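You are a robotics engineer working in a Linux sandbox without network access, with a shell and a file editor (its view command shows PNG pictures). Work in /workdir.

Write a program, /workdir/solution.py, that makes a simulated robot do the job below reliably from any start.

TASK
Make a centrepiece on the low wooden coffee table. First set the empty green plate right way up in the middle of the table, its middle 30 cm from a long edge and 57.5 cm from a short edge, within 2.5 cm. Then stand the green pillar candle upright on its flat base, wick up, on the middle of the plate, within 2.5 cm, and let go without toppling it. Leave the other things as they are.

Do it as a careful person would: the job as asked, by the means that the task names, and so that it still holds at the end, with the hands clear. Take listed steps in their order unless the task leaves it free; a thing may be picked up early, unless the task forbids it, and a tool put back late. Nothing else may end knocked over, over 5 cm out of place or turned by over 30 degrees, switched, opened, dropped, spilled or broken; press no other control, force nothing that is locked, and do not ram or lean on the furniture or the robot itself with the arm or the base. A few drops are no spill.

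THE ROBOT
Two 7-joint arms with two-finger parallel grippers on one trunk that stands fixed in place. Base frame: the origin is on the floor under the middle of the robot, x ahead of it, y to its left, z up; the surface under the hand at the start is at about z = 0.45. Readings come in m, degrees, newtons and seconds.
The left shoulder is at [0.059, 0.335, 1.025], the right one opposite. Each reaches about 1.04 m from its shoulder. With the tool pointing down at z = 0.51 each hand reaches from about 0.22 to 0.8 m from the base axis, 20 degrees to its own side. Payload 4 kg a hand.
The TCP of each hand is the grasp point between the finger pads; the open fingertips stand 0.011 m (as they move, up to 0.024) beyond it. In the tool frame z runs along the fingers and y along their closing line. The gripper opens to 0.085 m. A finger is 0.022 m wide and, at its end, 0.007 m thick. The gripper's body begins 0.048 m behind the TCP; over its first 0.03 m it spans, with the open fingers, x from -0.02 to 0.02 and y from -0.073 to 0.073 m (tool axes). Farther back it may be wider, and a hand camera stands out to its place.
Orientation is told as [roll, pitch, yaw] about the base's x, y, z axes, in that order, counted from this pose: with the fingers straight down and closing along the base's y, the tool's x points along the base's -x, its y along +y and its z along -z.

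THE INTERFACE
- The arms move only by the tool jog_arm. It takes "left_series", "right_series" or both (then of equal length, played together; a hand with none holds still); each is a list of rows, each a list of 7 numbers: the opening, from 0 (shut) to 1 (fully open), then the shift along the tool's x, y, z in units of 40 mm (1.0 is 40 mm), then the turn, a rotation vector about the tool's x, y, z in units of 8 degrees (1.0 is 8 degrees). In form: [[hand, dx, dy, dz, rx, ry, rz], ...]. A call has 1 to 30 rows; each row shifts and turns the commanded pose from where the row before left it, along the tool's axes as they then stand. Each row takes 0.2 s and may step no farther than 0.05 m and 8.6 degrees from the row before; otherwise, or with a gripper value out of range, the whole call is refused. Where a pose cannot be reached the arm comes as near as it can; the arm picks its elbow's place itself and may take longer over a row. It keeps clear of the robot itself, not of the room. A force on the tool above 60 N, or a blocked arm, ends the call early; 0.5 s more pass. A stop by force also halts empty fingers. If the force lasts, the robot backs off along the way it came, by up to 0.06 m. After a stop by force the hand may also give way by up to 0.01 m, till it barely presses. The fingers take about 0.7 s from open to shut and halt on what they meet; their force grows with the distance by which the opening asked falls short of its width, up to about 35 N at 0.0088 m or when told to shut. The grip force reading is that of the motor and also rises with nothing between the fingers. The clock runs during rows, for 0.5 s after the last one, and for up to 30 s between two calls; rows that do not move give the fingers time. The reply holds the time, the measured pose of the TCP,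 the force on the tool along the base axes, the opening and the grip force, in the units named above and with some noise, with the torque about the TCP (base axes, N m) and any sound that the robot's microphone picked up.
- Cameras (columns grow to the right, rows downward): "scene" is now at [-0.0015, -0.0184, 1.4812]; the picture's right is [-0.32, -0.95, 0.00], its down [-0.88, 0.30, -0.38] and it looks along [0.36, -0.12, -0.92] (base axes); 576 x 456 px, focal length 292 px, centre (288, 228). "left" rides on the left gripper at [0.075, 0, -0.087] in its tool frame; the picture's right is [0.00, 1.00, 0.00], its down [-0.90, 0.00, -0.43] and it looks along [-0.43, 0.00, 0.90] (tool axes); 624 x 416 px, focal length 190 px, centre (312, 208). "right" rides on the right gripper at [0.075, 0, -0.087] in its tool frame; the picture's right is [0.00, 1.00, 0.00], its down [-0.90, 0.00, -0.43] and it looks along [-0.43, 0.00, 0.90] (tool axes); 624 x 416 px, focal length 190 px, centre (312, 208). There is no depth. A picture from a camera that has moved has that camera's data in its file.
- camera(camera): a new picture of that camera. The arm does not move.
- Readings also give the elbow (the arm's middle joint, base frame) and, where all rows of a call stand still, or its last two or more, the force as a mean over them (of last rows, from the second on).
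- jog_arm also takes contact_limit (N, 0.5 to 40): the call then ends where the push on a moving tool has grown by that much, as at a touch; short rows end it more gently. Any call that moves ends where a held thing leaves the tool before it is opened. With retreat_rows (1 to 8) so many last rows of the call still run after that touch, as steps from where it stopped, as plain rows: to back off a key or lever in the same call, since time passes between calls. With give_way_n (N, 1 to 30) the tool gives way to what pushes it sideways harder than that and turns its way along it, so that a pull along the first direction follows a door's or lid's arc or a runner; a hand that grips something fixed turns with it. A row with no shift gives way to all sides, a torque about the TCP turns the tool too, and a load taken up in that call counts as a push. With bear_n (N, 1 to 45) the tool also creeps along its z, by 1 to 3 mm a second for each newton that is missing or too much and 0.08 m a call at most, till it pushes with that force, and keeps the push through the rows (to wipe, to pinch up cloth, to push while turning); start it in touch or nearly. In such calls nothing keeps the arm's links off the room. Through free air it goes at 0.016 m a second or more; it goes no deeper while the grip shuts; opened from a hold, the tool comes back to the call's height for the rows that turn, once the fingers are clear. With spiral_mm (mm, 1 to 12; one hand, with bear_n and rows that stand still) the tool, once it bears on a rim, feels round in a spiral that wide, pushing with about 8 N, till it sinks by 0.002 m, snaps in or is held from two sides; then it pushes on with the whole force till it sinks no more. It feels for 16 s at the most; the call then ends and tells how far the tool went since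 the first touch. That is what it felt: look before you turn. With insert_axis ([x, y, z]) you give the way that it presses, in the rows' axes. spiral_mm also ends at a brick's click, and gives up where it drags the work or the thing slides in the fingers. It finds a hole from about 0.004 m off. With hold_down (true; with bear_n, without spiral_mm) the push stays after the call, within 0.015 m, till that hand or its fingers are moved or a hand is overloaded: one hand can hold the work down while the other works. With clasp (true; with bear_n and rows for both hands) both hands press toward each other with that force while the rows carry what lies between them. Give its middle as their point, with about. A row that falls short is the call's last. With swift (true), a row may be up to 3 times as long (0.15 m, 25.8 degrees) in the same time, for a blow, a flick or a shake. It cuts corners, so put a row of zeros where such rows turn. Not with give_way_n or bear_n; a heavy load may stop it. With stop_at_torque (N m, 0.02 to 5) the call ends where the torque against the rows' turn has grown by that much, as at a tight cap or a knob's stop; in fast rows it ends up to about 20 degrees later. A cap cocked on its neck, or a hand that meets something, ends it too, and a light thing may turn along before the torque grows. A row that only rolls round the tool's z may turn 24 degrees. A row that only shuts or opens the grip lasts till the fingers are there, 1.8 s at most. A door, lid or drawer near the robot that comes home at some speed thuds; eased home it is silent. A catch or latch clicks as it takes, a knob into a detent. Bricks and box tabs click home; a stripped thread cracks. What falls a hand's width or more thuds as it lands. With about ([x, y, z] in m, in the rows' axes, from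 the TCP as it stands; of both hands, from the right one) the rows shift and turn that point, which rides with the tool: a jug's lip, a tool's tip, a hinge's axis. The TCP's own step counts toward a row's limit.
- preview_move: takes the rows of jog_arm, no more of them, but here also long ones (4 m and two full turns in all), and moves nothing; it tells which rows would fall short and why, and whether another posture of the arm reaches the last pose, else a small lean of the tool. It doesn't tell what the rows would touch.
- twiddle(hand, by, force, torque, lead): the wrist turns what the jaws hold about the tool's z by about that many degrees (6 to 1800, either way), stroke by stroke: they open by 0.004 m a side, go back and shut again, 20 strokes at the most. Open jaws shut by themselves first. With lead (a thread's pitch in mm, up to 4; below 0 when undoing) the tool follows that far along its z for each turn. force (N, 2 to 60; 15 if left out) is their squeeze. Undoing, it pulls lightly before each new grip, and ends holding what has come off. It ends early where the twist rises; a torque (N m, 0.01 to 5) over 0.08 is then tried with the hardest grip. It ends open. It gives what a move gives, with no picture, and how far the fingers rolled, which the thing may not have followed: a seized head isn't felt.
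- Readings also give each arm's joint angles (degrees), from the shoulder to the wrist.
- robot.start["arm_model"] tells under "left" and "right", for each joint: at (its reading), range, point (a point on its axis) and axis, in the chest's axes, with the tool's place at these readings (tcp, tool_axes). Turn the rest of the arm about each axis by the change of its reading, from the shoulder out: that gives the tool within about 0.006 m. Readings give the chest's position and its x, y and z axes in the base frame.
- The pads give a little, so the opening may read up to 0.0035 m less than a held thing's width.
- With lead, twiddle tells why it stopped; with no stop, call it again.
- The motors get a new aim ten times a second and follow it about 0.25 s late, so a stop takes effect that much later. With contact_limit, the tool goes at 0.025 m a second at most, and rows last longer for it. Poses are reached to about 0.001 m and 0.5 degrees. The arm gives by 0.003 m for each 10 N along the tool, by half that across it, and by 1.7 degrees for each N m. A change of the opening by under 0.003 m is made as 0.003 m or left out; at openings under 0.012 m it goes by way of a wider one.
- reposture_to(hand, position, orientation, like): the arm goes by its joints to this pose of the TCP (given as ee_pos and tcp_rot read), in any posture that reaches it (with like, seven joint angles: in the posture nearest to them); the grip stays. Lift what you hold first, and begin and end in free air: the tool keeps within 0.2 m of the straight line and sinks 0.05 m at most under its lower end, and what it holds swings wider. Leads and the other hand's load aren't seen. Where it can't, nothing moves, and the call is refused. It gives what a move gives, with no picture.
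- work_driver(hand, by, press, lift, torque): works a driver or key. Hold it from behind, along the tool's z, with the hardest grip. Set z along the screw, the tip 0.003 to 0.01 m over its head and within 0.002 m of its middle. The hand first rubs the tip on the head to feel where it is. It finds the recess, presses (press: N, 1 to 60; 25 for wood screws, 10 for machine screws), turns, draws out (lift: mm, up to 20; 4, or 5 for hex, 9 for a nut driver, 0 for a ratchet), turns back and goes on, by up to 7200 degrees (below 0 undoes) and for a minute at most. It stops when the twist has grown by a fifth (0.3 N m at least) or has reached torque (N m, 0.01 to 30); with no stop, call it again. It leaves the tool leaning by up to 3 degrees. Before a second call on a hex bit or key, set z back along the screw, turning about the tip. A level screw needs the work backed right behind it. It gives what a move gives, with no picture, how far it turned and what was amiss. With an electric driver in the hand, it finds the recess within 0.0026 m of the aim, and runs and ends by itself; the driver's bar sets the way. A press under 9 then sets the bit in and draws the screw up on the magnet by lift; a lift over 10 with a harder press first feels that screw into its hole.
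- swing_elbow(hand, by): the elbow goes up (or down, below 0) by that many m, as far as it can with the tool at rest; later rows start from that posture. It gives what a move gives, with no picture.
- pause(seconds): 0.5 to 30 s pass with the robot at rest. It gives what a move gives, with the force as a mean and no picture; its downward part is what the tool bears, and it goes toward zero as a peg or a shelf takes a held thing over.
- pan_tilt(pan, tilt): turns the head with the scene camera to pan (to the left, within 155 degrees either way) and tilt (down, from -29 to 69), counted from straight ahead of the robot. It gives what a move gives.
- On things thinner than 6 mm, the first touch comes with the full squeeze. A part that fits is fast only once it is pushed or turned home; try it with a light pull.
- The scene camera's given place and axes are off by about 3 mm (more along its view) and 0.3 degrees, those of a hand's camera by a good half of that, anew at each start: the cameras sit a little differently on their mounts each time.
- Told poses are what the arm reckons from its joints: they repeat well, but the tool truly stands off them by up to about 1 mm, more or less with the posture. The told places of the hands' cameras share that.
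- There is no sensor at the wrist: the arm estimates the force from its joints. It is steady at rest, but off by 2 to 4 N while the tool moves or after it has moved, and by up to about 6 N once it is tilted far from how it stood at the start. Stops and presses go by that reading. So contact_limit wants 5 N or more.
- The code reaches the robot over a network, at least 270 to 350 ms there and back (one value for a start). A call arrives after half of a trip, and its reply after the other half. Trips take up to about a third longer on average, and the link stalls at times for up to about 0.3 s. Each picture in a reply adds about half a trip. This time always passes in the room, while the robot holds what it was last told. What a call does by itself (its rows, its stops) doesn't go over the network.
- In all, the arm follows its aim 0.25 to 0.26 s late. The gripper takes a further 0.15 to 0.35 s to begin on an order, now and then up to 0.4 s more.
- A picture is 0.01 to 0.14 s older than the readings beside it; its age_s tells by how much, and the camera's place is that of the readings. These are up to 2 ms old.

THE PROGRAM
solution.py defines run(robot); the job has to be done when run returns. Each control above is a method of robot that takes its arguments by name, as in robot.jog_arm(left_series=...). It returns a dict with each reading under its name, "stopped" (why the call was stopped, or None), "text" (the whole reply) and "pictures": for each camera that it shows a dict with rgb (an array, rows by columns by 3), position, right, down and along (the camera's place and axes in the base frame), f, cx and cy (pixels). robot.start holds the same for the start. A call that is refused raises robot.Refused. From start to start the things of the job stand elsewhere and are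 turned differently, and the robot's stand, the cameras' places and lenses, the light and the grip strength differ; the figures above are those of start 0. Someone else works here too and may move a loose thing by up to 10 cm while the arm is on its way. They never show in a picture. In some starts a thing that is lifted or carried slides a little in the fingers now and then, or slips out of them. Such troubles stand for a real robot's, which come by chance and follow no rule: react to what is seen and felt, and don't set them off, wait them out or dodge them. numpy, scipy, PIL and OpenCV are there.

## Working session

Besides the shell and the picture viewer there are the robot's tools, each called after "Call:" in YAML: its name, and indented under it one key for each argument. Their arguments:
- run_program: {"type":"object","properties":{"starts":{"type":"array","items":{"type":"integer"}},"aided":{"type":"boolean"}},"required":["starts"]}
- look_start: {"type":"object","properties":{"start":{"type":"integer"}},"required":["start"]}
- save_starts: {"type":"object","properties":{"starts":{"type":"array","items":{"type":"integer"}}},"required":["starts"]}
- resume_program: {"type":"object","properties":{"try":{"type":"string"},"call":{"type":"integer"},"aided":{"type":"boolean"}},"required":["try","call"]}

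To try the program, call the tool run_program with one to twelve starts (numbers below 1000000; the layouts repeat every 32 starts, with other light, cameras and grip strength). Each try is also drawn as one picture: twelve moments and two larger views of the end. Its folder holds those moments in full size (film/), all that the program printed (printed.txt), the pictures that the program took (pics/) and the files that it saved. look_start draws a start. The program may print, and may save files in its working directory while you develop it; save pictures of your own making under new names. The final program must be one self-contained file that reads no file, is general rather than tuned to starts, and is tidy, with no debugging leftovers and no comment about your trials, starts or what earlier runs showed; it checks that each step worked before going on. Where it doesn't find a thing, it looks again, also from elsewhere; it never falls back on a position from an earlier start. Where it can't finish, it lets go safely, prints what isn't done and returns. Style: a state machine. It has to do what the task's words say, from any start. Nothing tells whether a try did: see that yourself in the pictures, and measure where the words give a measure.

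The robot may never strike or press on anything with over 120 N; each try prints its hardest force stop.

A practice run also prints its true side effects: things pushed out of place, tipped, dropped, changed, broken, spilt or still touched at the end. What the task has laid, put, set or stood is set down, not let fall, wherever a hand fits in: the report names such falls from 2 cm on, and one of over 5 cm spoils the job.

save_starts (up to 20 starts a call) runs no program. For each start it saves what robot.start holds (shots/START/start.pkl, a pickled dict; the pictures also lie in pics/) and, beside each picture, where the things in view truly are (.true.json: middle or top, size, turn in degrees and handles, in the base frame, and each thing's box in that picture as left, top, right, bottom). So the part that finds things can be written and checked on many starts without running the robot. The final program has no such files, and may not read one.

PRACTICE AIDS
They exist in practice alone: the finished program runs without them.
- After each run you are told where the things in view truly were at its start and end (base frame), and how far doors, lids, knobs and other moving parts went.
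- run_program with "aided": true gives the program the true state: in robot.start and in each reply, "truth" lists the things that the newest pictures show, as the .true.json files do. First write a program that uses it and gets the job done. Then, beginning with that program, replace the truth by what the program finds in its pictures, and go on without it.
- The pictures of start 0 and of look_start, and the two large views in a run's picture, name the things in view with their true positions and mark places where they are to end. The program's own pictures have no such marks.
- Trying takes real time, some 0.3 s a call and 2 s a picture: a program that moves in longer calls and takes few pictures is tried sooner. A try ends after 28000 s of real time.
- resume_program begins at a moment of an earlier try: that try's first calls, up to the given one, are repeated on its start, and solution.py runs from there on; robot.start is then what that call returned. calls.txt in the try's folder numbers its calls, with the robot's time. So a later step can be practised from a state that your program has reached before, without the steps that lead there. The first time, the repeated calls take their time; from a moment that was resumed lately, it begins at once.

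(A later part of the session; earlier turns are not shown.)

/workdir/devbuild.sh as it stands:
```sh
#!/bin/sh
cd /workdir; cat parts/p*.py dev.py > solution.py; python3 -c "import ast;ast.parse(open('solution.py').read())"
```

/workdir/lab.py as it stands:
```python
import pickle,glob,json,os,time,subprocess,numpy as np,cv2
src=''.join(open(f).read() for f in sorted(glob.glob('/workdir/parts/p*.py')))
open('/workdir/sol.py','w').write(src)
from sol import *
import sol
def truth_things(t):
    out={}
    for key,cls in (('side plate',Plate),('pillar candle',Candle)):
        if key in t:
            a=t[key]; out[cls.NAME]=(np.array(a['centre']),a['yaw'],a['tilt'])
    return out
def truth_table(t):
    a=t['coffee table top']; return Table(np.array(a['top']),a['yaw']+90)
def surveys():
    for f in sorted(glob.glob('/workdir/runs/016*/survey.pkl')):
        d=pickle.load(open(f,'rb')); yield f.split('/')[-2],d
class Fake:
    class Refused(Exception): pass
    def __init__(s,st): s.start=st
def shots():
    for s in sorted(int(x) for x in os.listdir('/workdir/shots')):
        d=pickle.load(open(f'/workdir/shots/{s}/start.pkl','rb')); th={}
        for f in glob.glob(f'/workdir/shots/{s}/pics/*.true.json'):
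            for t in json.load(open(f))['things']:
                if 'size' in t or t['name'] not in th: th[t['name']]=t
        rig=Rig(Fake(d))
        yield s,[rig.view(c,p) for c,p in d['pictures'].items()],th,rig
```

```bash
cd /workdir && cat parts/p6_plan.py parts/p7_strategy.py
```

```text
# ---------------------------------------------------------------- ways to take a thing and to set it down

@dataclass(frozen=True)
class Grip:
    """A way to take a thing from where it rests; played backward, it sets the thing down there."""
    style: int         # grips of one style hold the thing alike
    gap: float         # the opening with which the hand comes
    hover: np.ndarray  # from here the hand looks at the thing
    near: np.ndarray
    grasp: np.ndarray  # here the fingers shut
    lifted: np.ndarray
    held: Thing        # the lifted thing, in the tool's axes
    strain: float = 0.0

    @property
    def high(self):
        return shifted(self.hover, max(0.06, TABLE_Z + 0.27 - self.hover[2, 3]) * UP)

    @cached_property
    def way(self):
        """Poses from high above to the lifted thing."""
        stops = (self.high, self.hover, self.near, self.grasp, self.lifted)
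        return np.concatenate([stops[:1]] + [poses_between(a, b, count)
                                             for (a, b), count in zip(itertools.pairwise(stops), (3, 3, 2, 2))])

    def moved(self, motion):
        return replace(self, **{stop: motion @ getattr(self, stop) for stop in ("hover", "near", "grasp", "lifted")})

    def way_out(self, tool):
        """The poses through which a hand backs away that lets go in this pose."""
        grip = self.moved(tool @ np.linalg.inv(self.grasp))
        return [grip.near, grip.hover, grip.high]


def candle_grips(candle):
    """Across the upper part, the hand leaning toward the wick, with its camera on that side."""
    lying = abs(candle.axis[2]) < 0.7
    for lean, spin in itertools.product((0, 10, 20, 30, 40), (-20, 0, 20) if lying else range(0, 360, 15)):
        side = axes_about(candle.axis, UP if lying else heading(0)) @ heading(spin)
        back = np.cos(np.radians(lean)) * side + np.sin(np.radians(lean)) * candle.axis
        short = max(-0.002, dot(CANDLE_RADIUS * side + 0.04 * candle.axis, back) - 0.043)  # spares the palm the top's edge
        grasp = make_pose(candle.centre + 0.02 * candle.axis + short * back, axes_about(-back, candle.axis))
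        yield Grip(lean, FULL_GAP, shifted(grasp, 0.08 * back + 0.04 * UP), shifted(grasp, 0.05 * back), grasp,
                   shifted(grasp, 0.02 * UP), candle.moved(np.linalg.inv(grasp)), lying * abs(spin) / 40 + (40 - lean) / 60)


def plate_grips(plate):
    """By the rim. Near the table the hand comes more steeply than it then holds the plate, and levels as it lifts."""
    slope, flat = np.radians(15.5), plate.axis[2] > 0.995
    approaches = [(14.5, 0.026)] if flat else [(0, 0.03), (15, 0.034), (25, 0.038), (32, 0.042), (39, 0.046)]
    for spin, camera_side, (steeper, gap) in itertools.product(range(0, 360, 15 if flat else 6), (1, -1), approaches):
        out = axes_about(plate.axis, heading(0) if abs(plate.axis[0]) < 0.8 else UP) @ heading(spin)
        axes = axes_about(-np.cos(slope) * out - np.sin(slope) * plate.axis, camera_side * np.cross(plate.axis, out))
        holding = make_pose(plate.centre + 0.092 * out + 0.0088 * plate.axis, axes)
        grasp, (centres, radii) = pitched(holding, steeper, 0.011), hand_balls(gap)
        clearing = max(0, 0.0015 - over_table(placed(grasp, centres), radii))
        grasp = shifted(grasp, clearing * UP)
        room = 0.01 if flat else (plate.distance(placed(grasp, centres)) - radii).min()
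        if clearing < gap / 2 and room > 0.002:
            away, upward = unit(out * [1, 1, 0]), max(0, np.arcsin(holding[2, 2]))
            rise = 0.038 if flat else 0.02 + 2 * PLATE_RADIUS * np.sin(upward)
            yield Grip(camera_side, gap, shifted(grasp, 0.08 * away + 0.06 * UP), shifted(grasp, 0.035 * away), grasp,
                       shifted(pitched(holding, np.degrees(upward), 0), rise * UP), plate.moved(np.linalg.inv(holding)),
                       steeper / 20 + shortfall(room, 0.01, 0))


def pitched(tool, degrees, ahead):
    """The tool pointing more steeply down, turned about a point so far ahead of it."""
    axes = turn(unit(np.cross(UP, tool[:3, 2])), degrees) @ tool[:3, :3]
    return make_pose(tool[:3, 3] + ahead * (tool[:3, 2] - axes[:, 2]), axes)


def shortfall(value, wanted, least):
    """The cost of having less than is wanted; without end below the least."""
    return np.where(value < least, np.inf, 3 * np.clip(1 - value / wanted, 0, None) ** 2)


@dataclass(frozen=True)
class Hold:
    """A hand with the thing lifted, and what getting there costs."""
    hand: str
    grip: Grip
    first_joints: np.ndarray
    joints: np.ndarray
    cost: float

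    def resembles(self, other):
        return self.hand == other.hand and np.abs(self.joints - other.joints).max() < 0.5


@dataclass(frozen=True)
class Plan:
    thing: Thing
    hold: Hold
    carry: np.ndarray
    put: Grip
    target: Thing
    grips_cost: float
    cost: float


class Planner:
    """Chooses hand, posture, grip and path for moving one thing, with room to spare and low over the table."""
    CARRY_STEPS = 16
    POSTURES = np.radians([[pan, 45, swivel, 90, roll, bend, spin] for pan, swivel in ((-25, -30), (0, 0), (25, 30))
                           for roll, bend in ((-90, 60), (0, 60), (90, 60), (-60, -60), (60, -60))
                           for spin in (-120, 0, 120)])

    def __init__(self, rig, homes, space, thing):
        self.rig, self.homes, self.space, self.thing = rig, homes, space, thing
        self.random = np.random.default_rng()
        ways = heading(np.arange(0, 360, 15))
        self.escape = ways[space.room(thing.surface() + 0.02 * UP + 0.03 * ways[:, None], 0).argmax()]

    def free_grips(self, thing):
        """The grips that leave the hand room, each with its cost."""
        found = []
        for grip in thing.grips():
            centres, radii = hand_balls(grip.gap)
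            centres = placed(grip.way[:-2], centres)
            cost = grip.strain + shortfall(self.space.room(centres, radii).min(), 0.04, 0.004)
            wrist = placed(grip.way, np.array([[0, 0, -Arm.TOOL_TO_WRIST]]))
            if cost < np.inf and over_table(centres, radii).min() > -0.001 and trunk_distance(wrist).min() > 0.07:
                found.append((grip, cost))
        return found

    def posture_cost(self, hand, joints, swinging=False):
        """The cost of passing through postures (paths, steps, joints): joints near their ends, links near anything."""
        arm, idle = self.rig.arms[hand], self.rig.balls(OTHER[hand])
        cost = shortfall(arm.freedom(joints).min(axis=-1), 30, 7)
        open_paths = cost < np.inf
        centres, radii = arm.balls(joints[open_paths], FULL_GAP)
        big, idle_big = radii > (0.015 if swinging else 0.04), idle[1] > 0.015
        centres, radii = centres[..., big, :], radii[big]
        links = slice(None) if swinging else slice(len(Arm.LINK_RADII))
        room = np.minimum(self.space.arm_room(centres[..., links, :], radii[links]),
                          over_table(centres[..., links, :], radii[links]) - 0.08 * swinging)
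        apart = cdist(centres.reshape(-1, 3), idle[0][idle_big]) - idle[1][idle_big]
        apart = (np.minimum(apart.min(axis=1).reshape(centres.shape[:-1]), trunk_distance(centres)) - radii).min(axis=-1)
        cost[open_paths] += shortfall(np.minimum(room, apart).min(axis=-1), 0.08, 0.02)
        return cost

    def follow(self, hand, joints, paths):
        """The postures along tool paths (paths, steps, 4, 4), and their cost."""
        trail, worst = [], 0
        for goals in np.swapaxes(paths, 0, 1):
            joints, miss = self.rig.arms[hand].solve(joints, goals, 3)
            trail.append(joints)
            worst = np.maximum(worst, miss)
        trail = np.stack(trail, axis=1)
        travel = np.abs(np.diff(trail, axis=1)).max(axis=-1)
        straight = np.degrees(np.abs(trail[..., 5])).min(axis=-1)  # a straight wrist has to spin to turn the tool
        cost = self.posture_cost(hand, trail) + 0.1 * travel.sum(axis=-1) + shortfall(straight, 30, 0) / 2
        return trail, np.where((worst < 0.003) & (travel.max(axis=-1) < 0.6), cost, np.inf)

    def swing_cost(self, hand, start, end):
        line = np.linspace(start, end, 10, axis=1)
        return self.posture_cost(hand, line, swinging=True) / 2 + 0.15 * np.abs(end - start).max(axis=-1)

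    def holds(self):
        """The ways in which a hand can lift the thing."""
        grips, found = self.free_grips(self.thing), []
        for hand in HANDS if grips else ():
            arm = self.rig.arms[hand]
            which = np.repeat(np.arange(len(grips)), len(self.POSTURES))
            ways = np.array([grip.way for grip, _ in grips])[which]
            joints, miss = arm.solve(np.tile(self.POSTURES, (len(grips), 1)), ways[:, 0], 14)
            joints = (joints + np.pi) % (2 * np.pi) - np.pi
            _, distinct = np.unique(np.column_stack([which, (joints / 0.7).round()]), axis=0, return_index=True)
            keep = distinct[(miss[distinct] < 0.002) & (arm.freedom(joints[distinct]) > 7)]
            trail, cost = self.follow(hand, joints[keep], ways[keep])
            cost += self.swing_cost(hand, self.rig.joints(hand), joints[keep])
            found += [Hold(hand, grips[each][0], path[0], path[-1], grips[each][1] + extra)
                      for each, path, extra in zip(which[keep], trail, cost) if extra < np.inf]
        return found

    def carry(self, hold, put):
        """One of the many paths from a lifted pose to another, before it is raised over what is in the way."""
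        start, end, centre = hold.grip.lifted, put.lifted, hold.grip.held.centre
        rotation = Rotation.from_matrix(end[:3, :3] @ start[:3, :3].T).as_rotvec()
        if norm(rotation) > 2.2 and self.random.random() < 0.4:
            rotation -= 2 * np.pi * unit(rotation)
        share = np.linspace(0, 1, self.CARRY_STEPS)[:, None]
        lead = self.random.choice([-1, 0, 0, 1]) * share * (1 - share)
        axes = Rotation.from_rotvec((share - lead) * rotation).as_matrix() @ start[:3, :3]
        first, last = placed(start, centre)[0] + self.random.choice([0, 0.02, 0.04]) * self.escape, placed(end, centre)[0]
        detour = self.random.choice([0, 0, 0.06, 0.12]) * heading(self.random.uniform(0, 360))
        middle = first + (share + lead) * (last - first) + np.sin(np.pi * share) * detour
        return np.concatenate([[start], make_pose(middle - axes @ centre, axes)])

    def raised(self, paths, held):
        """The paths lifted just over what is in the way, and the cost of the heights and of nearing the table's edge."""
        centres, radii = hand_balls(self.thing.HELD_GAP)
        load = np.array([each.surface() for each in held])
        radii = np.concatenate([radii, np.zeros(load.shape[1])])
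        balls = np.concatenate([placed(paths, centres), placed(paths, load[:, None])], axis=2)
        margin = np.clip(self.space.room(balls[:, [0, -1]], radii).min(axis=1, keepdims=True) - 0.004, 0.004, 0.025)
        lift = self.space.lift(balls, radii, np.broadcast_to(margin, paths.shape[:2]))
        lift = ndimage.maximum_filter1d(lift, 3, axis=1)
        steps = np.arange(lift.shape[1])
        lift = (lift[:, None] - 0.02 * np.abs(steps - steps[:, None])).max(axis=-1)
        load = balls[:, :, len(centres):]
        fall = over_table(load, 0) + lift
        brink = -self.space.table.beyond_edge(load.mean(axis=2)).max(axis=1)
        length = norm(np.diff(load.mean(axis=2), axis=1)).sum(axis=1)
        return shifted(paths, lift[..., None] * UP), 12 * (fall.max(axis=1) + fall.mean(axis=1)) + shortfall(brink, 0.15, -1) + length

    def best_plan(self, holds, target):
        """Tries pairs of a hold and a way to set the thing down, then more paths for the best pairs; None if all fail."""
        puts = [(hand, put, cost) for put, cost in self.free_grips(target) for hand in HANDS if self.within_reach(hand, put)]
        pairs = [(hold, put, hold.cost + cost) for hand, put, cost in puts for hold in holds
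                 if (hand, put.style) == (hold.hand, hold.grip.style)]
        if not pairs:
            return None
        costs = np.array([cost for *_, cost in pairs])
        order = np.argsort(costs - 1.5 * self.random.gumbel(size=len(costs)))
        plans = self.plans([pairs[each] for each in np.resize(order, 700)], target)
        plans += self.plans([(plan.hold, plan.put, plan.grips_cost) for plan in plans[:8]] * 25, target)
        return min(plans, key=lambda plan: plan.cost, default=None)

    def within_reach(self, hand, grip):
        arm = self.rig.arms[hand]
        return norm(placed(grip.grasp, np.array([0, 0, -arm.TOOL_TO_WRIST]))[0] - arm.shoulder) < arm.span

    def plans(self, pairs, target):
        found = []
        for hand in HANDS:
            own = [pair for pair in pairs if pair[0].hand == hand]
            if not own:
                continue
            carries, cost = self.raised(np.array([self.carry(hold, put) for hold, put, *_ in own]),
                                        [hold.grip.held for hold, *_ in own])
            paths = np.concatenate([carries, [put.way[::-1] for _, put, *_ in own]], axis=1)
            trail, arm_cost = self.follow(hand, np.array([hold.joints for hold, *_ in own]), paths)
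            cost += arm_cost + self.swing_cost(hand, trail[:, -1], self.homes[hand])
            found += [Plan(self.thing, hold, carry, put, target, first, first + rest)
                      for (hold, put, first), carry, rest in zip(own, carries, cost) if rest < np.inf]
        return sorted(found, key=lambda plan: plan.cost)


class Strategy:
    """Chooses the next move by planning the whole rest of the job."""
    UNFINISHED = 50

    def __init__(self, rig, homes, table, heights, failed):
        self.rig, self.homes, self.table, self.heights, self.failed = rig, homes, table, heights, failed

    def planner(self, thing, other):
        return Planner(self.rig, self.homes, Space(self.table, self.heights, other), thing)

    def holds(self, planner):
        return [replace(hold, cost=hold.cost + 2 * sum(map(hold.resembles, self.failed))) for hold in planner.holds()]

    def parking_places(self, thing, other):
        """Places where a thing can stand out of the way for a while, the handiest first."""
        middle = self.table.middle
        spots = self.table.point(*np.meshgrid(*(np.arange(-half, half, 0.025) for half in TABLE_HALF))).reshape(-1, 3)
        plate = np.append(other.centre[:2], TABLE_Z) if isinstance(other, Plate) else middle
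        room = np.min([Space(self.table, self.heights, other).distance(spots + 0.02 * UP),
                       segment_distance(spots, plate, middle + 1e-6) - PLATE_RADIUS,
                       -self.table.beyond_edge(spots) - 0.02], axis=0) - thing.TOP[0]
        cost = shortfall(room, 0.1, 0.03) + 2 * (norm(spots - thing.centre) + norm(spots - middle))
        for _ in range(14):
            if cost.min() < np.inf:
                spot = spots[cost.argmin()]
                cost[norm(spots - spot) < 0.07] = np.inf
                yield at_rest(type(thing)(spot, UP), None)

    def next_plan(self, plate, candle):
        for asides in (1, 2):
            cost, plan = self.course(plate, candle, asides)
            if cost < self.UNFINISHED:
                break
        return plan

    def course(self, plate, candle, asides):
        """The cost of finishing the job with at most so many moves aside, and the first plan for it."""
        middle = plate_goal(self.table)
        touching = candle.distance(plate.surface(0.01)).min() < 0.008
        laden = touching and dot(candle.centre - plate.centre, plate.axis) * plate.axis[2] > 0
        plate_set = plate.apart(middle) < 0.013
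        choices = [(self.UNFINISHED * (2 - plate_set), None)]
        if plate_set or not laden and candle.distance(middle.surface(0.01)).min() > 0.025:
            planner = self.planner(candle, plate) if plate_set else self.planner(plate, candle)
            plan = planner.best_plan(self.holds(planner), candle_goal(plate) if plate_set else middle)
            if plan is not None:
                choices.append((plan.cost + (0 if plate_set else self.course(middle, candle, asides)[0]), plan))
        for thing, other, free in ((candle, plate, laden or not touching), (plate, candle, not laden and not plate_set)):
            if asides and free and min(cost for cost, _ in choices) >= self.UNFINISHED:
                choices += self.courses_aside(thing, other, asides)
        return min(choices, key=lambda choice: choice[0])

    def courses_aside(self, thing, other, asides):
        planner = self.planner(thing, other)
        holds = self.holds(planner)
        plans = filter(None, (planner.best_plan(holds, place) for place in self.parking_places(thing, other)))
        for plan in itertools.islice(plans, 5 - asides):
            after = (plan.target, other) if isinstance(thing, Plate) else (other, plan.target)
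            yield plan.cost + self.course(*after, asides - 1)[0], plan
```

```bash
cd /workdir && cat parts/p8_job.py dev.py
```

```text
# ---------------------------------------------------------------- the job

class State(enum.Enum):
    """Each state is carried out by the Job's method of that name, which gives the next one."""
    SURVEY = "survey"
    DECIDE = "decide"
    REACH = "reach"
    GRASP = "grasp"
    CARRY = "carry"
    SET_DOWN = "set_down"
    RECOVER = "recover"
    WITHDRAW = "withdraw"
    CHECK = "check"
    END = "end"


class Job:
    MAX_ROUNDS = 24
    HOME = (0.52, 0.46)
    LOOKOUTS = ((0.50, 0.10), (0.68, 0.06), (0.68, 0.34), (0.40, 0.52))
    HOME_POSTURE = np.radians([[0, 30, 0, 90, 0, 55, 0]])

    def __init__(self, robot):
        self.rig = Rig(robot)
        self.views = [self.rig.view(camera, picture) for camera, picture in robot.start["pictures"].items()]
        self.table = guess_table(self.views)
        self.table_found = self.may_divert = False
        self.other_end = np.inf
        self.things = {Plate: None, Candle: None}
        self.homes, self.failed, self.way_out = {}, [], []
        self.heights = self.plan = self.grip = self.held = None
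        self.rounds = 0

    def run(self):
        state = State.SURVEY
        while state is not State.END:
            try:
                state = getattr(self, state.value)()
            except Setback as setback:
                print(f"Setback in {state.name}: {setback}.")
                state = State.RECOVER
        print("Not done: " + "; ".join(self.undone()) + "." if self.undone() else "The centrepiece is made.")

    # -- what is known

    @property
    def hand(self):
        return self.plan.hold.hand

    @property
    def kind(self):
        return type(self.plan.target)

    @property
    def other_kind(self):
        return Candle if self.kind is Plate else Plate

    def undone(self):
        """What the latest pictures do not show as done, with some of the tolerance kept for their errors."""
        def in_place(thing, goal):
            return thing is not None and thing.apart(goal) < TOLERANCE - 0.007

        plate, candle = self.things[Plate], self.things[Candle]
        steps = {"the plate is not seen right way up in the middle of the table": in_place(plate, plate_goal(self.table)),
                 "the candle is not seen upright on the middle of the plate": plate and in_place(candle, candle_goal(plate))}
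        return [step for step, done in steps.items() if not done]

    def holding(self):
        width = self.kind.HELD_GAP
        return self.rig.opening[self.hand] == 0 and max(0.0012, width - 0.01) < self.rig.gap(self.hand) < width + 0.008

    # -- looking

    def outlook(self, hand, spot):
        """The pose in which a hand's camera looks across the table from over a spot on its own side."""
        side, table = 1 if hand == "left" else -1, self.table
        eye = np.array([spot[0], side * spot[1], 0.98])
        across = table.axes[:, 1] * np.sign(dot(table.axes[:, 1], [1, -0.2 * side, 0]))
        abreast = table.point(0.6 * dot(eye - table.middle, table.axes[:, 0]), 0)
        axes = axes_about(unit(unit(abreast + 0.36 * across - eye) + unit(abreast - 0.18 * across - eye)), across)
        return make_pose(eye - axes @ CAMERA_IN_TOOL, axes)

    def survey(self):
        """Looks at the table from many places, and from others each time, for all that is on it."""
        self.rounds += 1
        if self.rounds > self.MAX_ROUNDS:
            return State.END
        rig, views = self.rig, self.views if self.rounds == 1 else []
        rig.face(self.table.middle)
        for hand in HANDS:
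            self.homes[hand] = rig.arms[hand].solve(self.HOME_POSTURE, self.outlook(hand, self.HOME), 20)[0][0]
            rig.swing(hand, self.homes[hand])
        aside = 0.03 * heading(137.0 * self.rounds)[:2] * (self.rounds > 1)
        for spots in (*zip(self.LOOKOUTS + aside, (self.LOOKOUTS + aside)[::-1]), (self.HOME, self.HOME)):
            rig.move_both({hand: self.outlook(hand, spot) for hand, spot in zip(HANDS, spots)})
            views += [rig.view(hand) for hand in HANDS]
        views.append(rig.view("scene"))
        if not self.table_found:
            table = find_table(views)
            self.table, self.table_found = table or guess_table(views), table is not None
        before, (plate, candle) = self.things[Candle], find_things(views, self.table)
        self.things = {Plate: plate, Candle: candle}
        if not self.table_found or plate is None or candle is None:
            print("The table, the plate or the candle is not found; looking again.")
            return State.SURVEY
        self.heights = find_clutter(views, self.table, (plate, candle))
        self.things[Candle] = self.likely_way_round(candle, before)
        return State.DECIDE

    def likely_way_round(self, candle, before):
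        """Until the wick is seen from close by, it is taken to be where it was, or else at the end easier to look at."""
        if before is not None and abs(dot(candle.axis, before.axis)) > 0.7:
            return candle if dot(candle.axis, before.axis) > 0 else candle.flipped()
        self.other_end = np.inf
        if abs(candle.axis[2]) > 0.7:
            return candle
        space = Space(self.table, self.heights)
        return max((candle, candle.flipped()), key=lambda each: space.distance(each.centre[None] + 0.09 * each.axis)[0])

    def check(self):
        """A look from where the hands rest; a full survey follows unless both things are where they are expected."""
        views, (plate, candle) = self.rig.views(), self.things.values()
        if plate is None or candle is None or self.heights is None:
            return State.SURVEY
        seen = {Plate: locate(plate, candle, views), Candle: locate(candle, plate, views)}
        if any(seen[kind] is None or seen[kind].apart(self.things[kind]) > 0.02 for kind in seen):
            return State.SURVEY
        self.things = seen
        return State.DECIDE

    def aim(self):
        """Fits the grip to the thing as it is seen now; raises if it or the other thing has been moved."""
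        self.views = self.rig.views()
        planned, other = self.plan.thing, self.things[self.other_kind]
        seen = locate(self.things[self.kind], other, self.views)
        if seen is None or seen.apart(planned) > 0.015:
            self.things[self.kind] = seen if self.kind is Plate else self.things[self.kind]
            raise Setback(f"the {planned.NAME} is no longer where it was")
        self.watch(other, seen)
        self.things[self.kind] = seen
        rotation = turn_between(planned.axis, seen.axis)
        self.grip = self.plan.hold.grip.moved(make_pose(seen.centre - rotation @ planned.centre, rotation))

    def watch(self, bystander, thing):
        seen, share = fit_outline(bystander, thing, self.views)
        if share < 0.3 or share > 0.5 and seen.apart(bystander) > 0.025:
            raise Setback(f"the {bystander.NAME} is no longer where it was")

    def measure_held(self):
        """Finds the held thing in the tool's axes anew, since it may have slid or pivoted."""
        self.views, tool = self.rig.views(), self.rig.pose(self.hand)
        seen = locate_held(self.held, tool, self.things[self.other_kind], self.views)
        if seen is None:
            raise Setback(f"the {self.held.NAME} is not seen in the hand")
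        self.things[self.kind], self.held = seen, seen.moved(np.linalg.inv(tool))
        return seen

    # -- deciding

    def strategy(self):
        return Strategy(self.rig, self.homes, self.table, self.heights, self.failed)

    def decide(self):
        self.rounds += 1
        if not self.undone() or self.rounds > self.MAX_ROUNDS:
            return State.END
        self.plan = self.strategy().next_plan(self.things[Plate], self.things[Candle])
        if self.plan is None:
            print("No way is found to move the next thing; looking again.")
            if self.other_end == np.inf and self.things[Candle].tilt > 45:
                self.things[Candle] = self.things[Candle].flipped()
            return State.SURVEY
        self.grip, self.may_divert = self.plan.hold.grip, False
        print(f"The {self.hand} hand moves the {self.kind.NAME} to {self.plan.target.centre.round(3)}.")
        return State.REACH

    # -- moving one thing

    def reach(self):
        rig, hand, plan = self.rig, self.hand, self.plan
        rig.set_gap(hand, self.grip.gap)
        self.failed.append(plan.hold)
        rig.swing(hand, plan.hold.first_joints)
        rig.go(hand, [self.grip.high])
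        if not rig.can_follow(hand, np.concatenate([self.grip.way[1:], plan.carry[1:], plan.put.way[-2::-1]])):
            raise Setback("the arm cannot follow the planned path")
        self.failed.pop()
        self.aim()
        for stop in ("hover", "near"):
            self.way_out.insert(0, rig.pose(hand))
            rig.go(hand, [getattr(self.grip, stop)], speed=0.12)
            self.aim()
        if self.kind is Candle:
            self.confirm_wick()
        return State.GRASP

    def grasp(self):
        rig, hand = self.rig, self.hand
        self.way_out.insert(0, rig.pose(hand))
        self.failed.append(self.plan.hold)
        rig.go(hand, [self.grip.grasp], contact_limit=10)
        rig.set_gap(hand, 0)
        if not self.holding():
            raise Setback(f"the fingers did not shut on the {self.kind.NAME}")
        self.held = self.grip.held
        self.convey([self.grip.lifted], speed=0.04, turn_speed=15)
        self.measure_held()
        if not self.held.gripped_well():
            raise Setback(f"the {self.kind.NAME} has slid in the fingers")
        self.failed.pop()
        self.may_divert = True
        return State.CARRY

    def confirm_wick(self):
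        """Goes on if this end shows a wick, or no less of one than the other end has shown."""
        candle = self.things[Candle]
        contrast = wick_contrast(candle, self.views)
        if contrast < min(0.2, self.other_end - 0.05):
            self.things[Candle], self.other_end = candle.flipped(), contrast
            raise Setback("the wick is not at this end of the candle")

    def convey(self, poses, **options):
        """Moves the held thing; raises unless it arrives, still in the fingers."""
        stopped = self.rig.move(self.hand, poses, **options)
        tool = self.rig.pose(self.hand)
        self.way_out = self.grip.way_out(tool)
        self.things[self.kind] = self.held.moved(tool)
        if not self.holding():
            raise Setback(f"the {self.kind.NAME} has slipped out of the fingers")
        if "contact_limit" not in options and not self.rig.is_at(self.hand, poses[-1], 0.01, 6):
            raise Setback(f"the {self.kind.NAME} did not arrive ({stopped or 'out of reach'})")
        return stopped

    def carry(self):
        """Follows the planned path, higher where the thing now hangs lower than was planned."""
        path = self.plan.carry[1:]
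        lowest = [placed(path, held.surface())[..., 2].min(axis=1) for held in (self.plan.hold.grip.held, self.held)]
        self.convey(shifted(path, np.maximum(lowest[0] - lowest[1], 0)[:, None] * UP), speed=0.12, turn_speed=30)
        return State.SET_DOWN

    def set_down(self):
        rig, hand, target = self.rig, self.hand, self.plan.target
        self.grip = self.plan.put
        self.watch(self.things[self.other_kind], self.measure_held())
        if self.kind is Plate:
            self.lay_plate(target)
        else:
            self.stand_candle(target)
        rig.set_gap(hand, self.grip.gap, stages=5)
        self.things[self.kind], self.held = target, None
        return State.WITHDRAW

    def lay_plate(self, target):
        offset = (target.centre - self.held.moved(self.grip.lifted).centre) * [1, 1, 0]
        self.grip = self.grip.moved(make_pose(offset, np.eye(3)))
        self.convey([self.grip.lifted], speed=0.06)
        self.convey([self.grip.grasp], speed=0.04, turn_speed=15)

    def stand_candle(self, target):
        rig, hand = self.rig, self.hand
        for _ in range(3):
            tool = rig.pose(hand)
            axes = turn_between(self.things[Candle].axis, target.axis) @ tool[:3, :3]
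            standing = make_pose(target.centre - axes @ self.held.centre, axes)
            self.convey([shifted(standing, 0.012 * UP)], speed=0.06, turn_speed=20)
            self.convey([shifted(standing, -0.008 * UP)], speed=0.012, contact_limit=6)
            candle = self.measure_held()
            if candle.tilt < 9 and (np.abs(candle.centre - target.centre) < [0.01, 0.01, 0.008]).all():
                return
        raise Setback("the candle does not come to stand")

    # -- getting clear

    def recover(self):
        """After a setback: a thing still held is stood aside or, failing that, lowered where it is."""
        if self.plan is None:
            return State.SURVEY
        rig, hand = self.rig, self.hand
        if self.held is not None and self.holding():
            if self.may_divert:
                self.may_divert = False
                plan = self.diversion()
                if plan is not None:
                    self.plan = plan
                    return State.CARRY
            tool = rig.pose(hand)
            rig.move(hand, [shifted(tool, -(over_table(self.held.moved(tool).surface(), 0) + 0.005) * UP)],
                     speed=0.02, contact_limit=6)
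            self.way_out = self.grip.way_out(rig.pose(hand))
        self.held = None
        rig.set_gap(hand, self.grip.gap, stages=5)
        return State.WITHDRAW

    def diversion(self):
        """A plan for standing the held thing aside, with the other thing sought anew."""
        views, thing = self.rig.views(), self.things[self.kind]
        green = GreenRays(views, self.table)
        other = self.things[self.other_kind]
        if len(green.seeds):
            other = self.things[self.other_kind] = locate(green.search(self.other_kind, thing, other), thing, views) or other
        grip = replace(self.plan.hold.grip, lifted=self.rig.pose(self.hand), held=self.held)
        hold = replace(self.plan.hold, grip=grip, joints=self.rig.joints(self.hand), cost=0)
        planner = self.strategy().planner(thing, other)
        plans = (planner.best_plan([hold], place) for place in self.strategy().parking_places(thing, other))
        return min(filter(None, plans), key=lambda plan: plan.cost, default=None)

    def withdraw(self):
        rig, hand = self.rig, self.hand
        if self.way_out:
            rig.move(hand, self.way_out[:1], speed=0.06)
            rig.move(hand, self.way_out[1:])
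        self.way_out = []
        for _ in range(2):
            try:
                rig.swing(hand, self.homes[hand])
                break
            except Setback:
                rig.move(hand, [shifted(rig.pose(hand), 0.12 * UP)])
        self.plan = None
        return State.CHECK


def run(robot):
    Job(robot).run()


# ---- dev only
import pickle
_init=View.__init__
def _keep(s,p,c,r): _init(s,p,c,r); s.raw=(p,c,r)
View.__init__=_keep
TRUTH={}; LOG=[]
class Spy:
    def __init__(s,r): s.r=r; s.start=r.start; s.Refused=r.Refused; s.t=0
    def __getattr__(s,n):
        f=getattr(s.r,n)
        def g(**k):
            r=f(**k)
            for t in r.get('truth',[]): TRUTH[t['name']]=t
            s.t=r.get('time_s',s.t)
            if r.get('stopped'): (None if 'as was asked' in r['stopped'] and k.get('contact_limit')==6 else print(f"    [{n} stopped: {r['stopped'][:90]}]"))
            elif n=='jog_arm' and ('out of reach' in r['text'] or 'body' in r['text']): print('    [',r['text'][:120].replace('\n',' '),']')
            elif n=='preview_move' and 'fall short' in r['text']: print('    [',r['text'][:200].replace('\n',' '),']')
            return r
        return g
def _err(th):
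    if th is None: return 'None'
    t=TRUTH.get('side plate' if th.NAME=='plate' else 'pillar candle')
    if t is None: return f"{th.NAME[0]} {th.centre.round(3)} t{th.tilt:.0f}"
    return f"{th.NAME[0]} err {((th.centre-t['centre'])*1000).round().astype(int).tolist()} t{th.tilt:.0f}/{t['tilt']}"
def _wrap(name,after):
    f=getattr(Job,name)
    def g(s,*a,**k):
        pre=dict(things=dict(s.things),held=s.held,tool=s.rig.pose(s.hand) if s.plan else None,hand=s.hand if s.plan else None,kind=s.kind.NAME if s.plan else None)
        try: return f(s,*a,**k)
        finally: after(s,name,pre)
    setattr(Job,name,g)
def _plain(t): return None if t is None else (t.NAME,t.centre,t.axis)
LAST=[]
_view=Rig.view
def _v(s,*a,**k):
    v=_view(s,*a,**k); LAST.append(v.raw); return v
Rig.view=_v
def _log(s,name,pre):
    LOG.append(dict(name=name,views=list(LAST),truth=dict(TRUTH),things=[_plain(t) for t in pre['things'].values()],after=[_plain(t) for t in s.things.values()],held=_plain(pre['held']),tool=pre['tool'],hand=pre['hand'],kind=pre['kind'],table=(s.table.middle,s.table.angle),heights=s.heights,readings={k:v for k,v in s.rig.readings.items() if k not in('pictures','truth')}))
    LAST.clear()
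    if name in('survey','check'): print(f"  {name} {s.rig.robot.t:.0f}s",*[_err(t) for t in s.things.values()])
    elif name=='measure_held' and s.held is not None: print(f"  held",_err(s.things[s.kind]),'moved',((s.held.centre-pre['held'].centre)*1000).round().astype(int).tolist(),f"{np.degrees(norm(s.held.axis-pre['held'].axis)):.0f}deg sect {(s.held.section(np.zeros(3))*1000).round().astype(int).tolist()} gap {s.rig.gap(s.hand)} F{s.rig.readings[s.hand+'_grip_force']:.0f}")
    elif name=='confirm_wick': print('  wick %.2f'%wick_contrast(pre['things'][Candle],s.views))
    elif name=='aim' and VERBOSE: print(f"  aim",_err(s.things[s.kind]))
VERBOSE=False
for _n in ('survey','check','aim','measure_held','confirm_wick'): _wrap(_n,_log)
def _plan(s,name,pre):
    p=s.plan
    if p is None: return
    def az(P): z=P[:3,2]; return f"az{np.degrees(np.arctan2(z[1],z[0])):.0f}/el{-np.degrees(np.arcsin(z[2])):.0f}"
    low=placed(p.carry,p.hold.grip.held.surface())[...,2].min(axis=1)-TABLE_Z
    print(f"    {p.hold.grip.style} pick {az(p.hold.grip.grasp)} put {az(p.put.grasp)} cost {p.hold.cost:.1f}/{p.cost:.1f} fall {low.max():.3f}")
_wrap('decide',_plan)
FLIP=False
if FLIP:
    _l=Job.likely_way_round
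    Job.likely_way_round=lambda s,c,b: _l(s,c,b).flipped() if b is None else _l(s,c,b)
def run(robot):
    for t in robot.start.get('truth',[]): TRUTH[t['name']]=t
    try: Job(Spy(robot)).run()
    finally: pickle.dump(dict(log=LOG,model=robot.start['arm_model']),open('log.pkl','wb'))
```

```bash
cd /workdir && ./devbuild.sh
```

```text
(no output)
```

Call:
run_program:
  starts: [6,21]
  aided: true

```text
start 6: the program ran to its end; ended at 735 s after 507 calls; force stops 0; side effects: candle on the floor; picture: runs/019_start6/film.png
truly, at the start (base frame, m): side plate middle [0.658, -0.048, 0.495], turned 93.0 degrees; coffee table top top [0.513, -0.124, 0.45], turned -45.0 degrees; pillar candle middle [0.73, -0.028, 0.482], turned -38.0 degrees
truly, at the end (base frame, m): side plate middle [0.484, -0.084, 0.461], turned 133.0 degrees; coffee table top top [0.513, -0.124, 0.45], turned -45.0 degrees; pillar candle middle [1.426, -0.937, 0.033], turned 118.0 degrees; lever nutcracker lever middle [0.212, -0.395, 0.62], turned to 0.0 degrees (shut 0.0, open 75.0)
truly, parts that move: lever nutcracker lever turns from 0 (shut) to 75 (open) degrees: 0 at the start, 0 to 0 on the way, 0 at the end; television remote power key slides from 0 (shut) to 3 (open) mm: -0 at the start, -0 to -0 on the way, -0 at the end; television remote channel key slides from 0 (shut) to 3 (open) mm: -0 at the start, -0 to -0 on the way, -0 at the end
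ow's line, as far along as the tool got).
  check 275s p err [-1, 1, 2] t159/158 c err [-4, 5, 1] t90/90
The right hand moves the plate to [ 0.51  -0.123  0.461].
    1 pick az79/el14 put az75/el30 cost 4.8/9.1 fall 0.046
    [jog_arm stopped: stopped in row 1 (right hand): the force on the tool changed by as much as was asked; the ]
  held p err [0, 3, 0] t152/154 moved [-12, -1, 8] 0deg sect [101, 10] gap 0.0043 F29
    [jog_arm stopped: stopped in row 22 (right hand): the held thing left the tool; the commanded pose is now th]
Setback in CARRY: the plate has slipped out of the fingers.
  check 324s p err [60, -2, 82] t49/0 c err [-700, 914, 450] t90/90
The table, the plate or the candle is not found; looking again.
  survey 348s p err [0, 2, 0] t0/0 None
The table, the plate or the candle is not found; looking again.
  survey 373s p err [0, 2, 0] t0/0 None
The table, the plate or the candle is not found; looking again.
  survey 398s p err [0, 1, 0] t0/0 None
The table, the plate or the candle is not found; looking again.
  survey 424s p err [0, 2, 0] t0/0 None
The table, the plate or the candle is not found; looking again.
  survey 452s p err [0, 1, 0] t0/0 None
The table, the plate or the candle is not found; looking again.
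  survey 476s p err [0, 1, 0] t0/0 None
The table, the plate or the candle is not found; looking again.
  survey 502s p err [0, 1, 0] t0/0 None
The table, the plate or the candle is not found; looking again.
  survey 529s p err [0, 2, 0] t0/0 None
The table, the plate or the candle is not found; looking again.
  survey 554s p err [0, 2, 0] t0/0 None
The table, the plate or the candle is not found; looking again.
  survey 580s p err [0, 2, 0] t0/0 None
The table, the plate or the candle is not found; looking again.
  survey 603s p err [0, 1, 0] t0/0 None
The table, the plate or the candle is not found; looking again.
  survey 629s p err [0, 2, 0] t0/0 None
The table, the plate or the candle is not found; looking again.
  survey 655s p err [0, 2, 0] t0/0 None
The table, the plate or the candle is not found; looking again.
  survey 681s p err [0, 2, 0] t0/0 None
The table, the plate or the candle is not found; looking again.
  survey 707s p err [0, 2, 0] t0/0 None
The table, the plate or the candle is not found; looking again.
  survey 734s p err [0, 1, 0] t0/0 None
  survey 734s p err [0, 1, 0] t0/0 None
Not done: the plate is not seen right way up in the middle of the table; the candle is not seen upright on the middle of the plate.

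start 21: the program ran to its end; ended at 229 s after 135 calls; force stops 0; side effects: none; picture: runs/019_start21/film.png
truly, at the start (base frame, m): side plate middle [0.707, -0.101, 0.461], turned 108.0 degrees; coffee table top top [0.825, 0.05, 0.45], turned 90.0 degrees; pillar candle middle [0.698, 0.11, 0.483], turned 89.0 degrees
truly, at the end (base frame, m): side plate middle [0.829, 0.046, 0.461], turned 106.0 degrees; coffee table top top [0.825, 0.05, 0.45], turned 90.0 degrees; pillar candle middle [0.832, 0.046, 0.515], turned 127.0 degrees
truly, parts that move: television remote power key slides from 0 (shut) to 3 (open) mm: -0 at the start, -0 to -0 on the way, -0 at the end; television remote channel key slides from 0 (shut) to 3 (open) mm: -0 at the start, -0 to -0 on the way, -0 at the end; lever nutcracker lever turns from 0 (shut) to 75 (open) degrees: 0 at the start, 0 to 0 on the way, 0 at the end
  survey 26s p err [-2, 2, 0] t0/0 c err [-1, 1, 0] t90/90
The left hand moves the candle to [0.723 0.226 0.51 ].
    0 pick az-91/el70 put az-30/el0 cost 1.8/8.2 fall 0.028
  wick 0.36
  held c err [-2, 1, 2] t90/90 moved [2, 0, -2] 0deg sect [4, 18] gap 0.0653 F32
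  held c err [-5, 1, -1] t0/1 moved [1, 0, 1] 0deg sect [3, 17] gap 0.0648 F30
  held c err [-5, 0, -1] t0/0 moved [-1, 1, -1] 0deg sect [3, 18] gap 0.0648 F31
  check 114s p err [-1, 2, 0] t0/0 c err [0, 2, 0] t0/0
The right hand moves the plate to [0.823 0.051 0.461].
    1 pick az45/el30 put az45/el30 cost 1.6/4.5 fall 0.038
  held p err [-1, 7, 1] t1/2 moved [-4, -1, 10] 0deg sect [102, 11] gap 0.0045 F30
  held p err [-1, 7, 2] t0/2 moved [-4, 0, 1] 0deg sect [103, 11] gap 0.004 F30
  check 175s p err [-2, 2, 0] t0/0 c err [0, 1, 0] t0/0
The left hand moves the candle to [0.827 0.048 0.515].
    40 pick az-75/el40 put az-60/el40 cost 0.2/1.8 fall 0.045
  wick 0.53
  held c err [-4, 4, 1] t0/0 moved [2, 2, -1] 0deg sect [7, 23] gap 0.0655 F33
  held c err [-3, 3, 0] t0/0 moved [-1, 0, 1] 0deg sect [6, 25] gap 0.0655 F32
  held c err [-3, 3, 0] t0/0 moved [0, 0, 1] 0deg sect [7, 25] gap 0.0653 F32
  check 227s p err [-2, 3, 0] t0/0 c err [-1, 1, 0] t0/0
The centrepiece is made.
```

View /workdir/runs/019_start6/film.png

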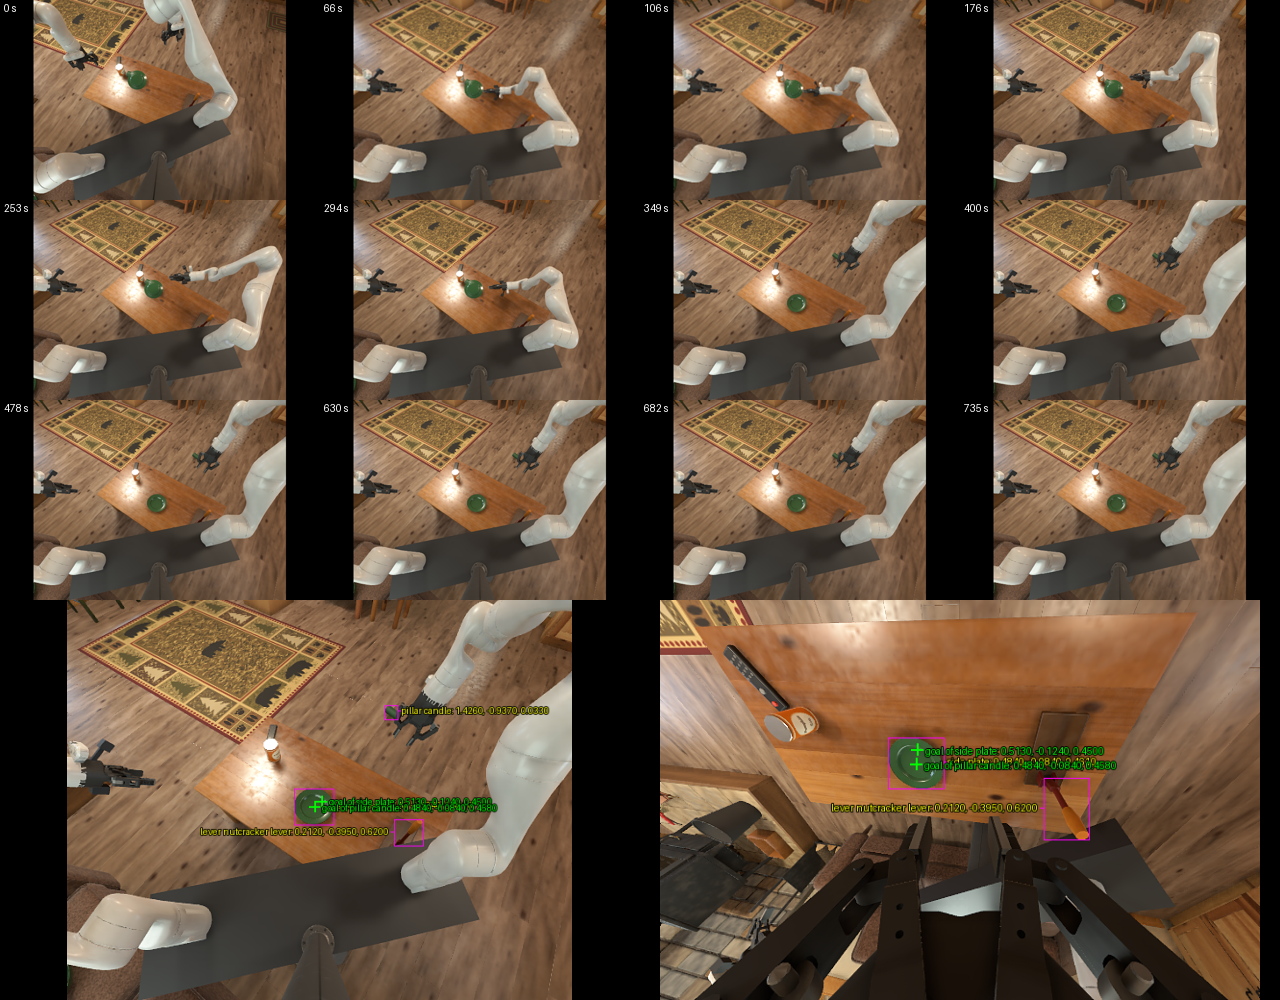

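```bash
cd /workdir && head -60 runs/019_start6/printed.txt | cut -c1-200; cat rl.py; ls runs/019_start6 runs/019_start6/film
```

```text
  survey 34s p err [-1, 1, 3] t159/158 c err [-2, 2, 1] t90/90
The right hand moves the plate to [ 0.51  -0.123  0.461].
    1 pick az73/el19 put az75/el30 cost 3.4/7.0 fall 0.050
    [jog_arm stopped: stopped in row 1 (right hand): the force on the tool changed by as much as was asked; the ]
Setback in GRASP: the right hand did not arrive (stopped in row 1 (right hand): the force on the tool changed by as much as was asked; the commanded pose now lies on the row's line, as far along as th
  check 74s p err [-1, 1, 2] t159/158 c err [-4, 5, 1] t90/90
The right hand moves the plate to [ 0.51  -0.123  0.461].
    -1 pick az73/el18 put az75/el30 cost 3.7/7.4 fall 0.050
    [jog_arm stopped: stopped in row 1 (right hand): the force on the tool changed by as much as was asked; the ]
Setback in GRASP: the right hand did not arrive (stopped in row 1 (right hand): the force on the tool changed by as much as was asked; the commanded pose now lies on the row's line, as far along as th
  check 118s p err [-1, 1, 2] t159/158 c err [-4, 5, 1] t90/90
The right hand moves the plate to [ 0.51  -0.123  0.461].
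    -1 pick az73/el19 put az90/el30 cost 3.6/7.7 fall 0.058
    [jog_arm stopped: stopped in row 1 (right hand): the force on the tool changed by as much as was asked; the ]
Setback in GRASP: the right hand did not arrive (stopped in row 1 (right hand): the force on the tool changed by as much as was asked; the commanded pose now lies on the row's line, as far along as th
  check 158s p err [-1, 1, 2] t159/158 c err [-3, 4, 1] t90/90
The right hand moves the plate to [ 0.51  -0.123  0.461].
    1 pick az73/el19 put az75/el30 cost 3.6/7.8 fall 0.069
    [jog_arm stopped: stopped in row 1 (right hand): the force on the tool changed by as much as was asked; the ]
Setback in GRASP: the right hand did not arrive (stopped in row 1 (right hand): the force on the tool changed by as much as was asked; the commanded pose now lies on the row's line, as far along as th
  check 202s p err [-1, 1, 2] t159/158 c err [-4, 4, 1] t90/90
The right hand moves the plate to [ 0.51  -0.123  0.461].
    1 pick az73/el19 put az75/el30 cost 5.5/9.1 fall 0.049
    [jog_arm stopped: stopped in row 1 (right hand): the force on the tool changed by as much as was asked; the ]
Setback in GRASP: the right hand did not arrive (stopped in row 1 (right hand): the force on the tool changed by as much as was asked; the commanded pose now lies on the row's line, as far along as th
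  check 238s p err [-1, 1, 2] t159/158 c err [-4, 5, 1] t90/90
The right hand moves the plate to [ 0.51  -0.123  0.461].
    -1 pick az73/el19 put az90/el30 cost 4.3/9.0 fall 0.058
    [jog_arm stopped: stopped in row 1 (right hand): the force on the tool changed by as much as was asked; the ]
Setback in GRASP: the right hand did not arrive (stopped in row 1 (right hand): the force on the tool changed by as much as was asked; the commanded pose now lies on the row's line, as far along as th
  check 275s p err [-1, 1, 2] t159/158 c err [-4, 5, 1] t90/90
The right hand moves the plate to [ 0.51  -0.123  0.461].
    1 pick az79/el14 put az75/el30 cost 4.8/9.1 fall 0.046
    [jog_arm stopped: stopped in row 1 (right hand): the force on the tool changed by as much as was asked; the ]
  held p err [0, 3, 0] t152/154 moved [-12, -1, 8] 0deg sect [101, 10] gap 0.0043 F29
    [jog_arm stopped: stopped in row 22 (right hand): the held thing left the tool; the commanded pose is now th]
Setback in CARRY: the plate has slipped out of the fingers.
  check 324s p err [60, -2, 82] t49/0 c err [-700, 914, 450] t90/90
The table, the plate or the candle is not found; looking again.
  survey 348s p err [0, 2, 0] t0/0 None
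The table, the plate or the candle is not found; looking again.
  survey 373s p err [0, 2, 0] t0/0 None
The table, the plate or the candle is not found; looking again.
  survey 398s p err [0, 1, 0] t0/0 None
The table, the plate or the candle is not found; looking again.
  survey 424s p err [0, 2, 0] t0/0 None
The table, the plate or the candle is not found; looking again.
  survey 452s p err [0, 1, 0] t0/0 None
The table, the plate or the candle is not found; looking again.
  survey 476s p err [0, 1, 0] t0/0 None
The table, the plate or the candle is not found; looking again.
  survey 502s p err [0, 1, 0] t0/0 None
The table, the plate or the candle is not found; looking again.
  survey 529s p err [0, 2, 0] t0/0 None
The table, the plate or the candle is not found; looking again.
  survey 554s p err [0, 2, 0] t0/0 None
The table, the plate or the candle is not found; looking again.
  survey 580s p err [0, 2, 0] t0/0 None
The table, the plate or the candle is not found; looking again.
  survey 603s p err [0, 1, 0] t0/0 None
"""run log tools: rl.py run idx [cam] -> draws fits"""
from lab import *
import sys
def mk(t): return None if t is None else {'plate':Plate,'candle':Candle}[t[0]](t[1],t[2])
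def load(run):
    d=pickle.load(open(glob.glob(f'/workdir/runs/{run}*/log.pkl')[0],'rb')); return d['log']
def draw(v,things,col=(255,255,0),im=None):
    if im is None: im=v.raw[0]['rgb'].copy() if hasattr(v,'raw') else v.rgb.astype(np.uint8)
    for th in things:
        if th is None: continue
        for q in v.project(outline(th,v,90)[0]):
            if np.abs(q).max()<2000: cv2.circle(im,tuple(int(round(x)) for x in q),0,col)
    return im
def V(r):
    v=View(*r); v.raw=r; return v
def tile(ims,n,name):
    h=max(i.shape[0] for i in ims); w=max(i.shape[1] for i in ims)
    ims=[np.pad(i,((0,h-i.shape[0]),(0,w-i.shape[1]),(0,0))) for i in ims]; ims+=[ims[0]*0]*(-len(ims)%n)
    cv2.imwrite(name,np.vstack([np.hstack(ims[i:i+n]) for i in range(0,len(ims),n)])[...,::-1])
if __name__=='__main__':
    L=load(sys.argv[1])
    if len(sys.argv)==2:
        print([(i,e['name'][:5],e['kind']) for i,e in enumerate(L)])
    else:
        ims=[]
        for a in sys.argv[2:]:
            i,*c=a.split(':'); e=L[int(i)]; vs=e['views'][-3:]
            if c: vs=[vs[-1] if len(vs)<3 else vs[1+HANDS.index(e['hand'])]] if c[0]=='h' else [e['views'][int(c[0])]]
            for r in vs:
                im=draw(V(r),[mk(t) for t in e['after']]); cv2.putText(im,f"{i} {e['name']}",(5,15),0,.5,(255,255,255)); ims.append(im)
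        tile(ims,3,'v/t.png')
runs/019_start6:
calls.txt
film
film.png
log.pkl
pics
printed.txt
solution.py

runs/019_start6/film:
00_0s.png
01_66s.png
02_106s.png
03_176s.png
04_253s.png
05_294s.png
06_349s.png
07_400s.png
08_478s.png
09_630s.png
10_682s.png
11_735s.png
```

```bash
cd /workdir && wc -l runs/019_start6/calls.txt; grep -n "contact_limit" runs/019_start6/calls.txt | cut -c1-260; sed -n 28,42p runs/019_start6/calls.txt | cut -c1-200; python3 rl.py 019_start6 | cut -c1-1500
```

```text
507 runs/019_start6/calls.txt
28 53.5 s camera
29 54.1 s camera
30 56.8 s jog_arm
31 57.1 s camera
32 57.8 s camera
33 58.3 s camera
34 60.2 s jog_arm
35 60.6 s camera
36 61.2 s camera
37 61.7 s camera
38 63.3 s jog_arm
39 65.4 s jog_arm
40 66.4 s jog_arm
41 68.8 s jog_arm
42 71.6 s reposture_to
[(0, 'surve', None), (1, 'aim', 'plate'), (2, 'aim', 'plate'), (3, 'aim', 'plate'), (4, 'check', None), (5, 'aim', 'plate'), (6, 'aim', 'plate'), (7, 'aim', 'plate'), (8, 'check', None), (9, 'aim', 'plate'), (10, 'aim', 'plate'), (11, 'aim', 'plate'), (12, 'check', None), (13, 'aim', 'plate'), (14, 'aim', 'plate'), (15, 'aim', 'plate'), (16, 'check', None), (17, 'aim', 'plate'), (18, 'aim', 'plate'), (19, 'aim', 'plate'), (20, 'check', None), (21, 'aim', 'plate'), (22, 'aim', 'plate'), (23, 'aim', 'plate'), (24, 'check', None), (25, 'aim', 'plate'), (26, 'aim', 'plate'), (27, 'aim', 'plate'), (28, 'measu', 'plate'), (29, 'check', None), (30, 'surve', None), (31, 'surve', None), (32, 'surve', None), (33, 'surve', None), (34, 'surve', None), (35, 'surve', None), (36, 'surve', None), (37, 'surve', None), (38, 'surve', None), (39, 'surve', None), (40, 'surve', None), (41, 'surve', None), (42, 'surve', None), (43, 'surve', None), (44, 'surve', None), (45, 'surve', None), (46, 'surve', None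)]
```

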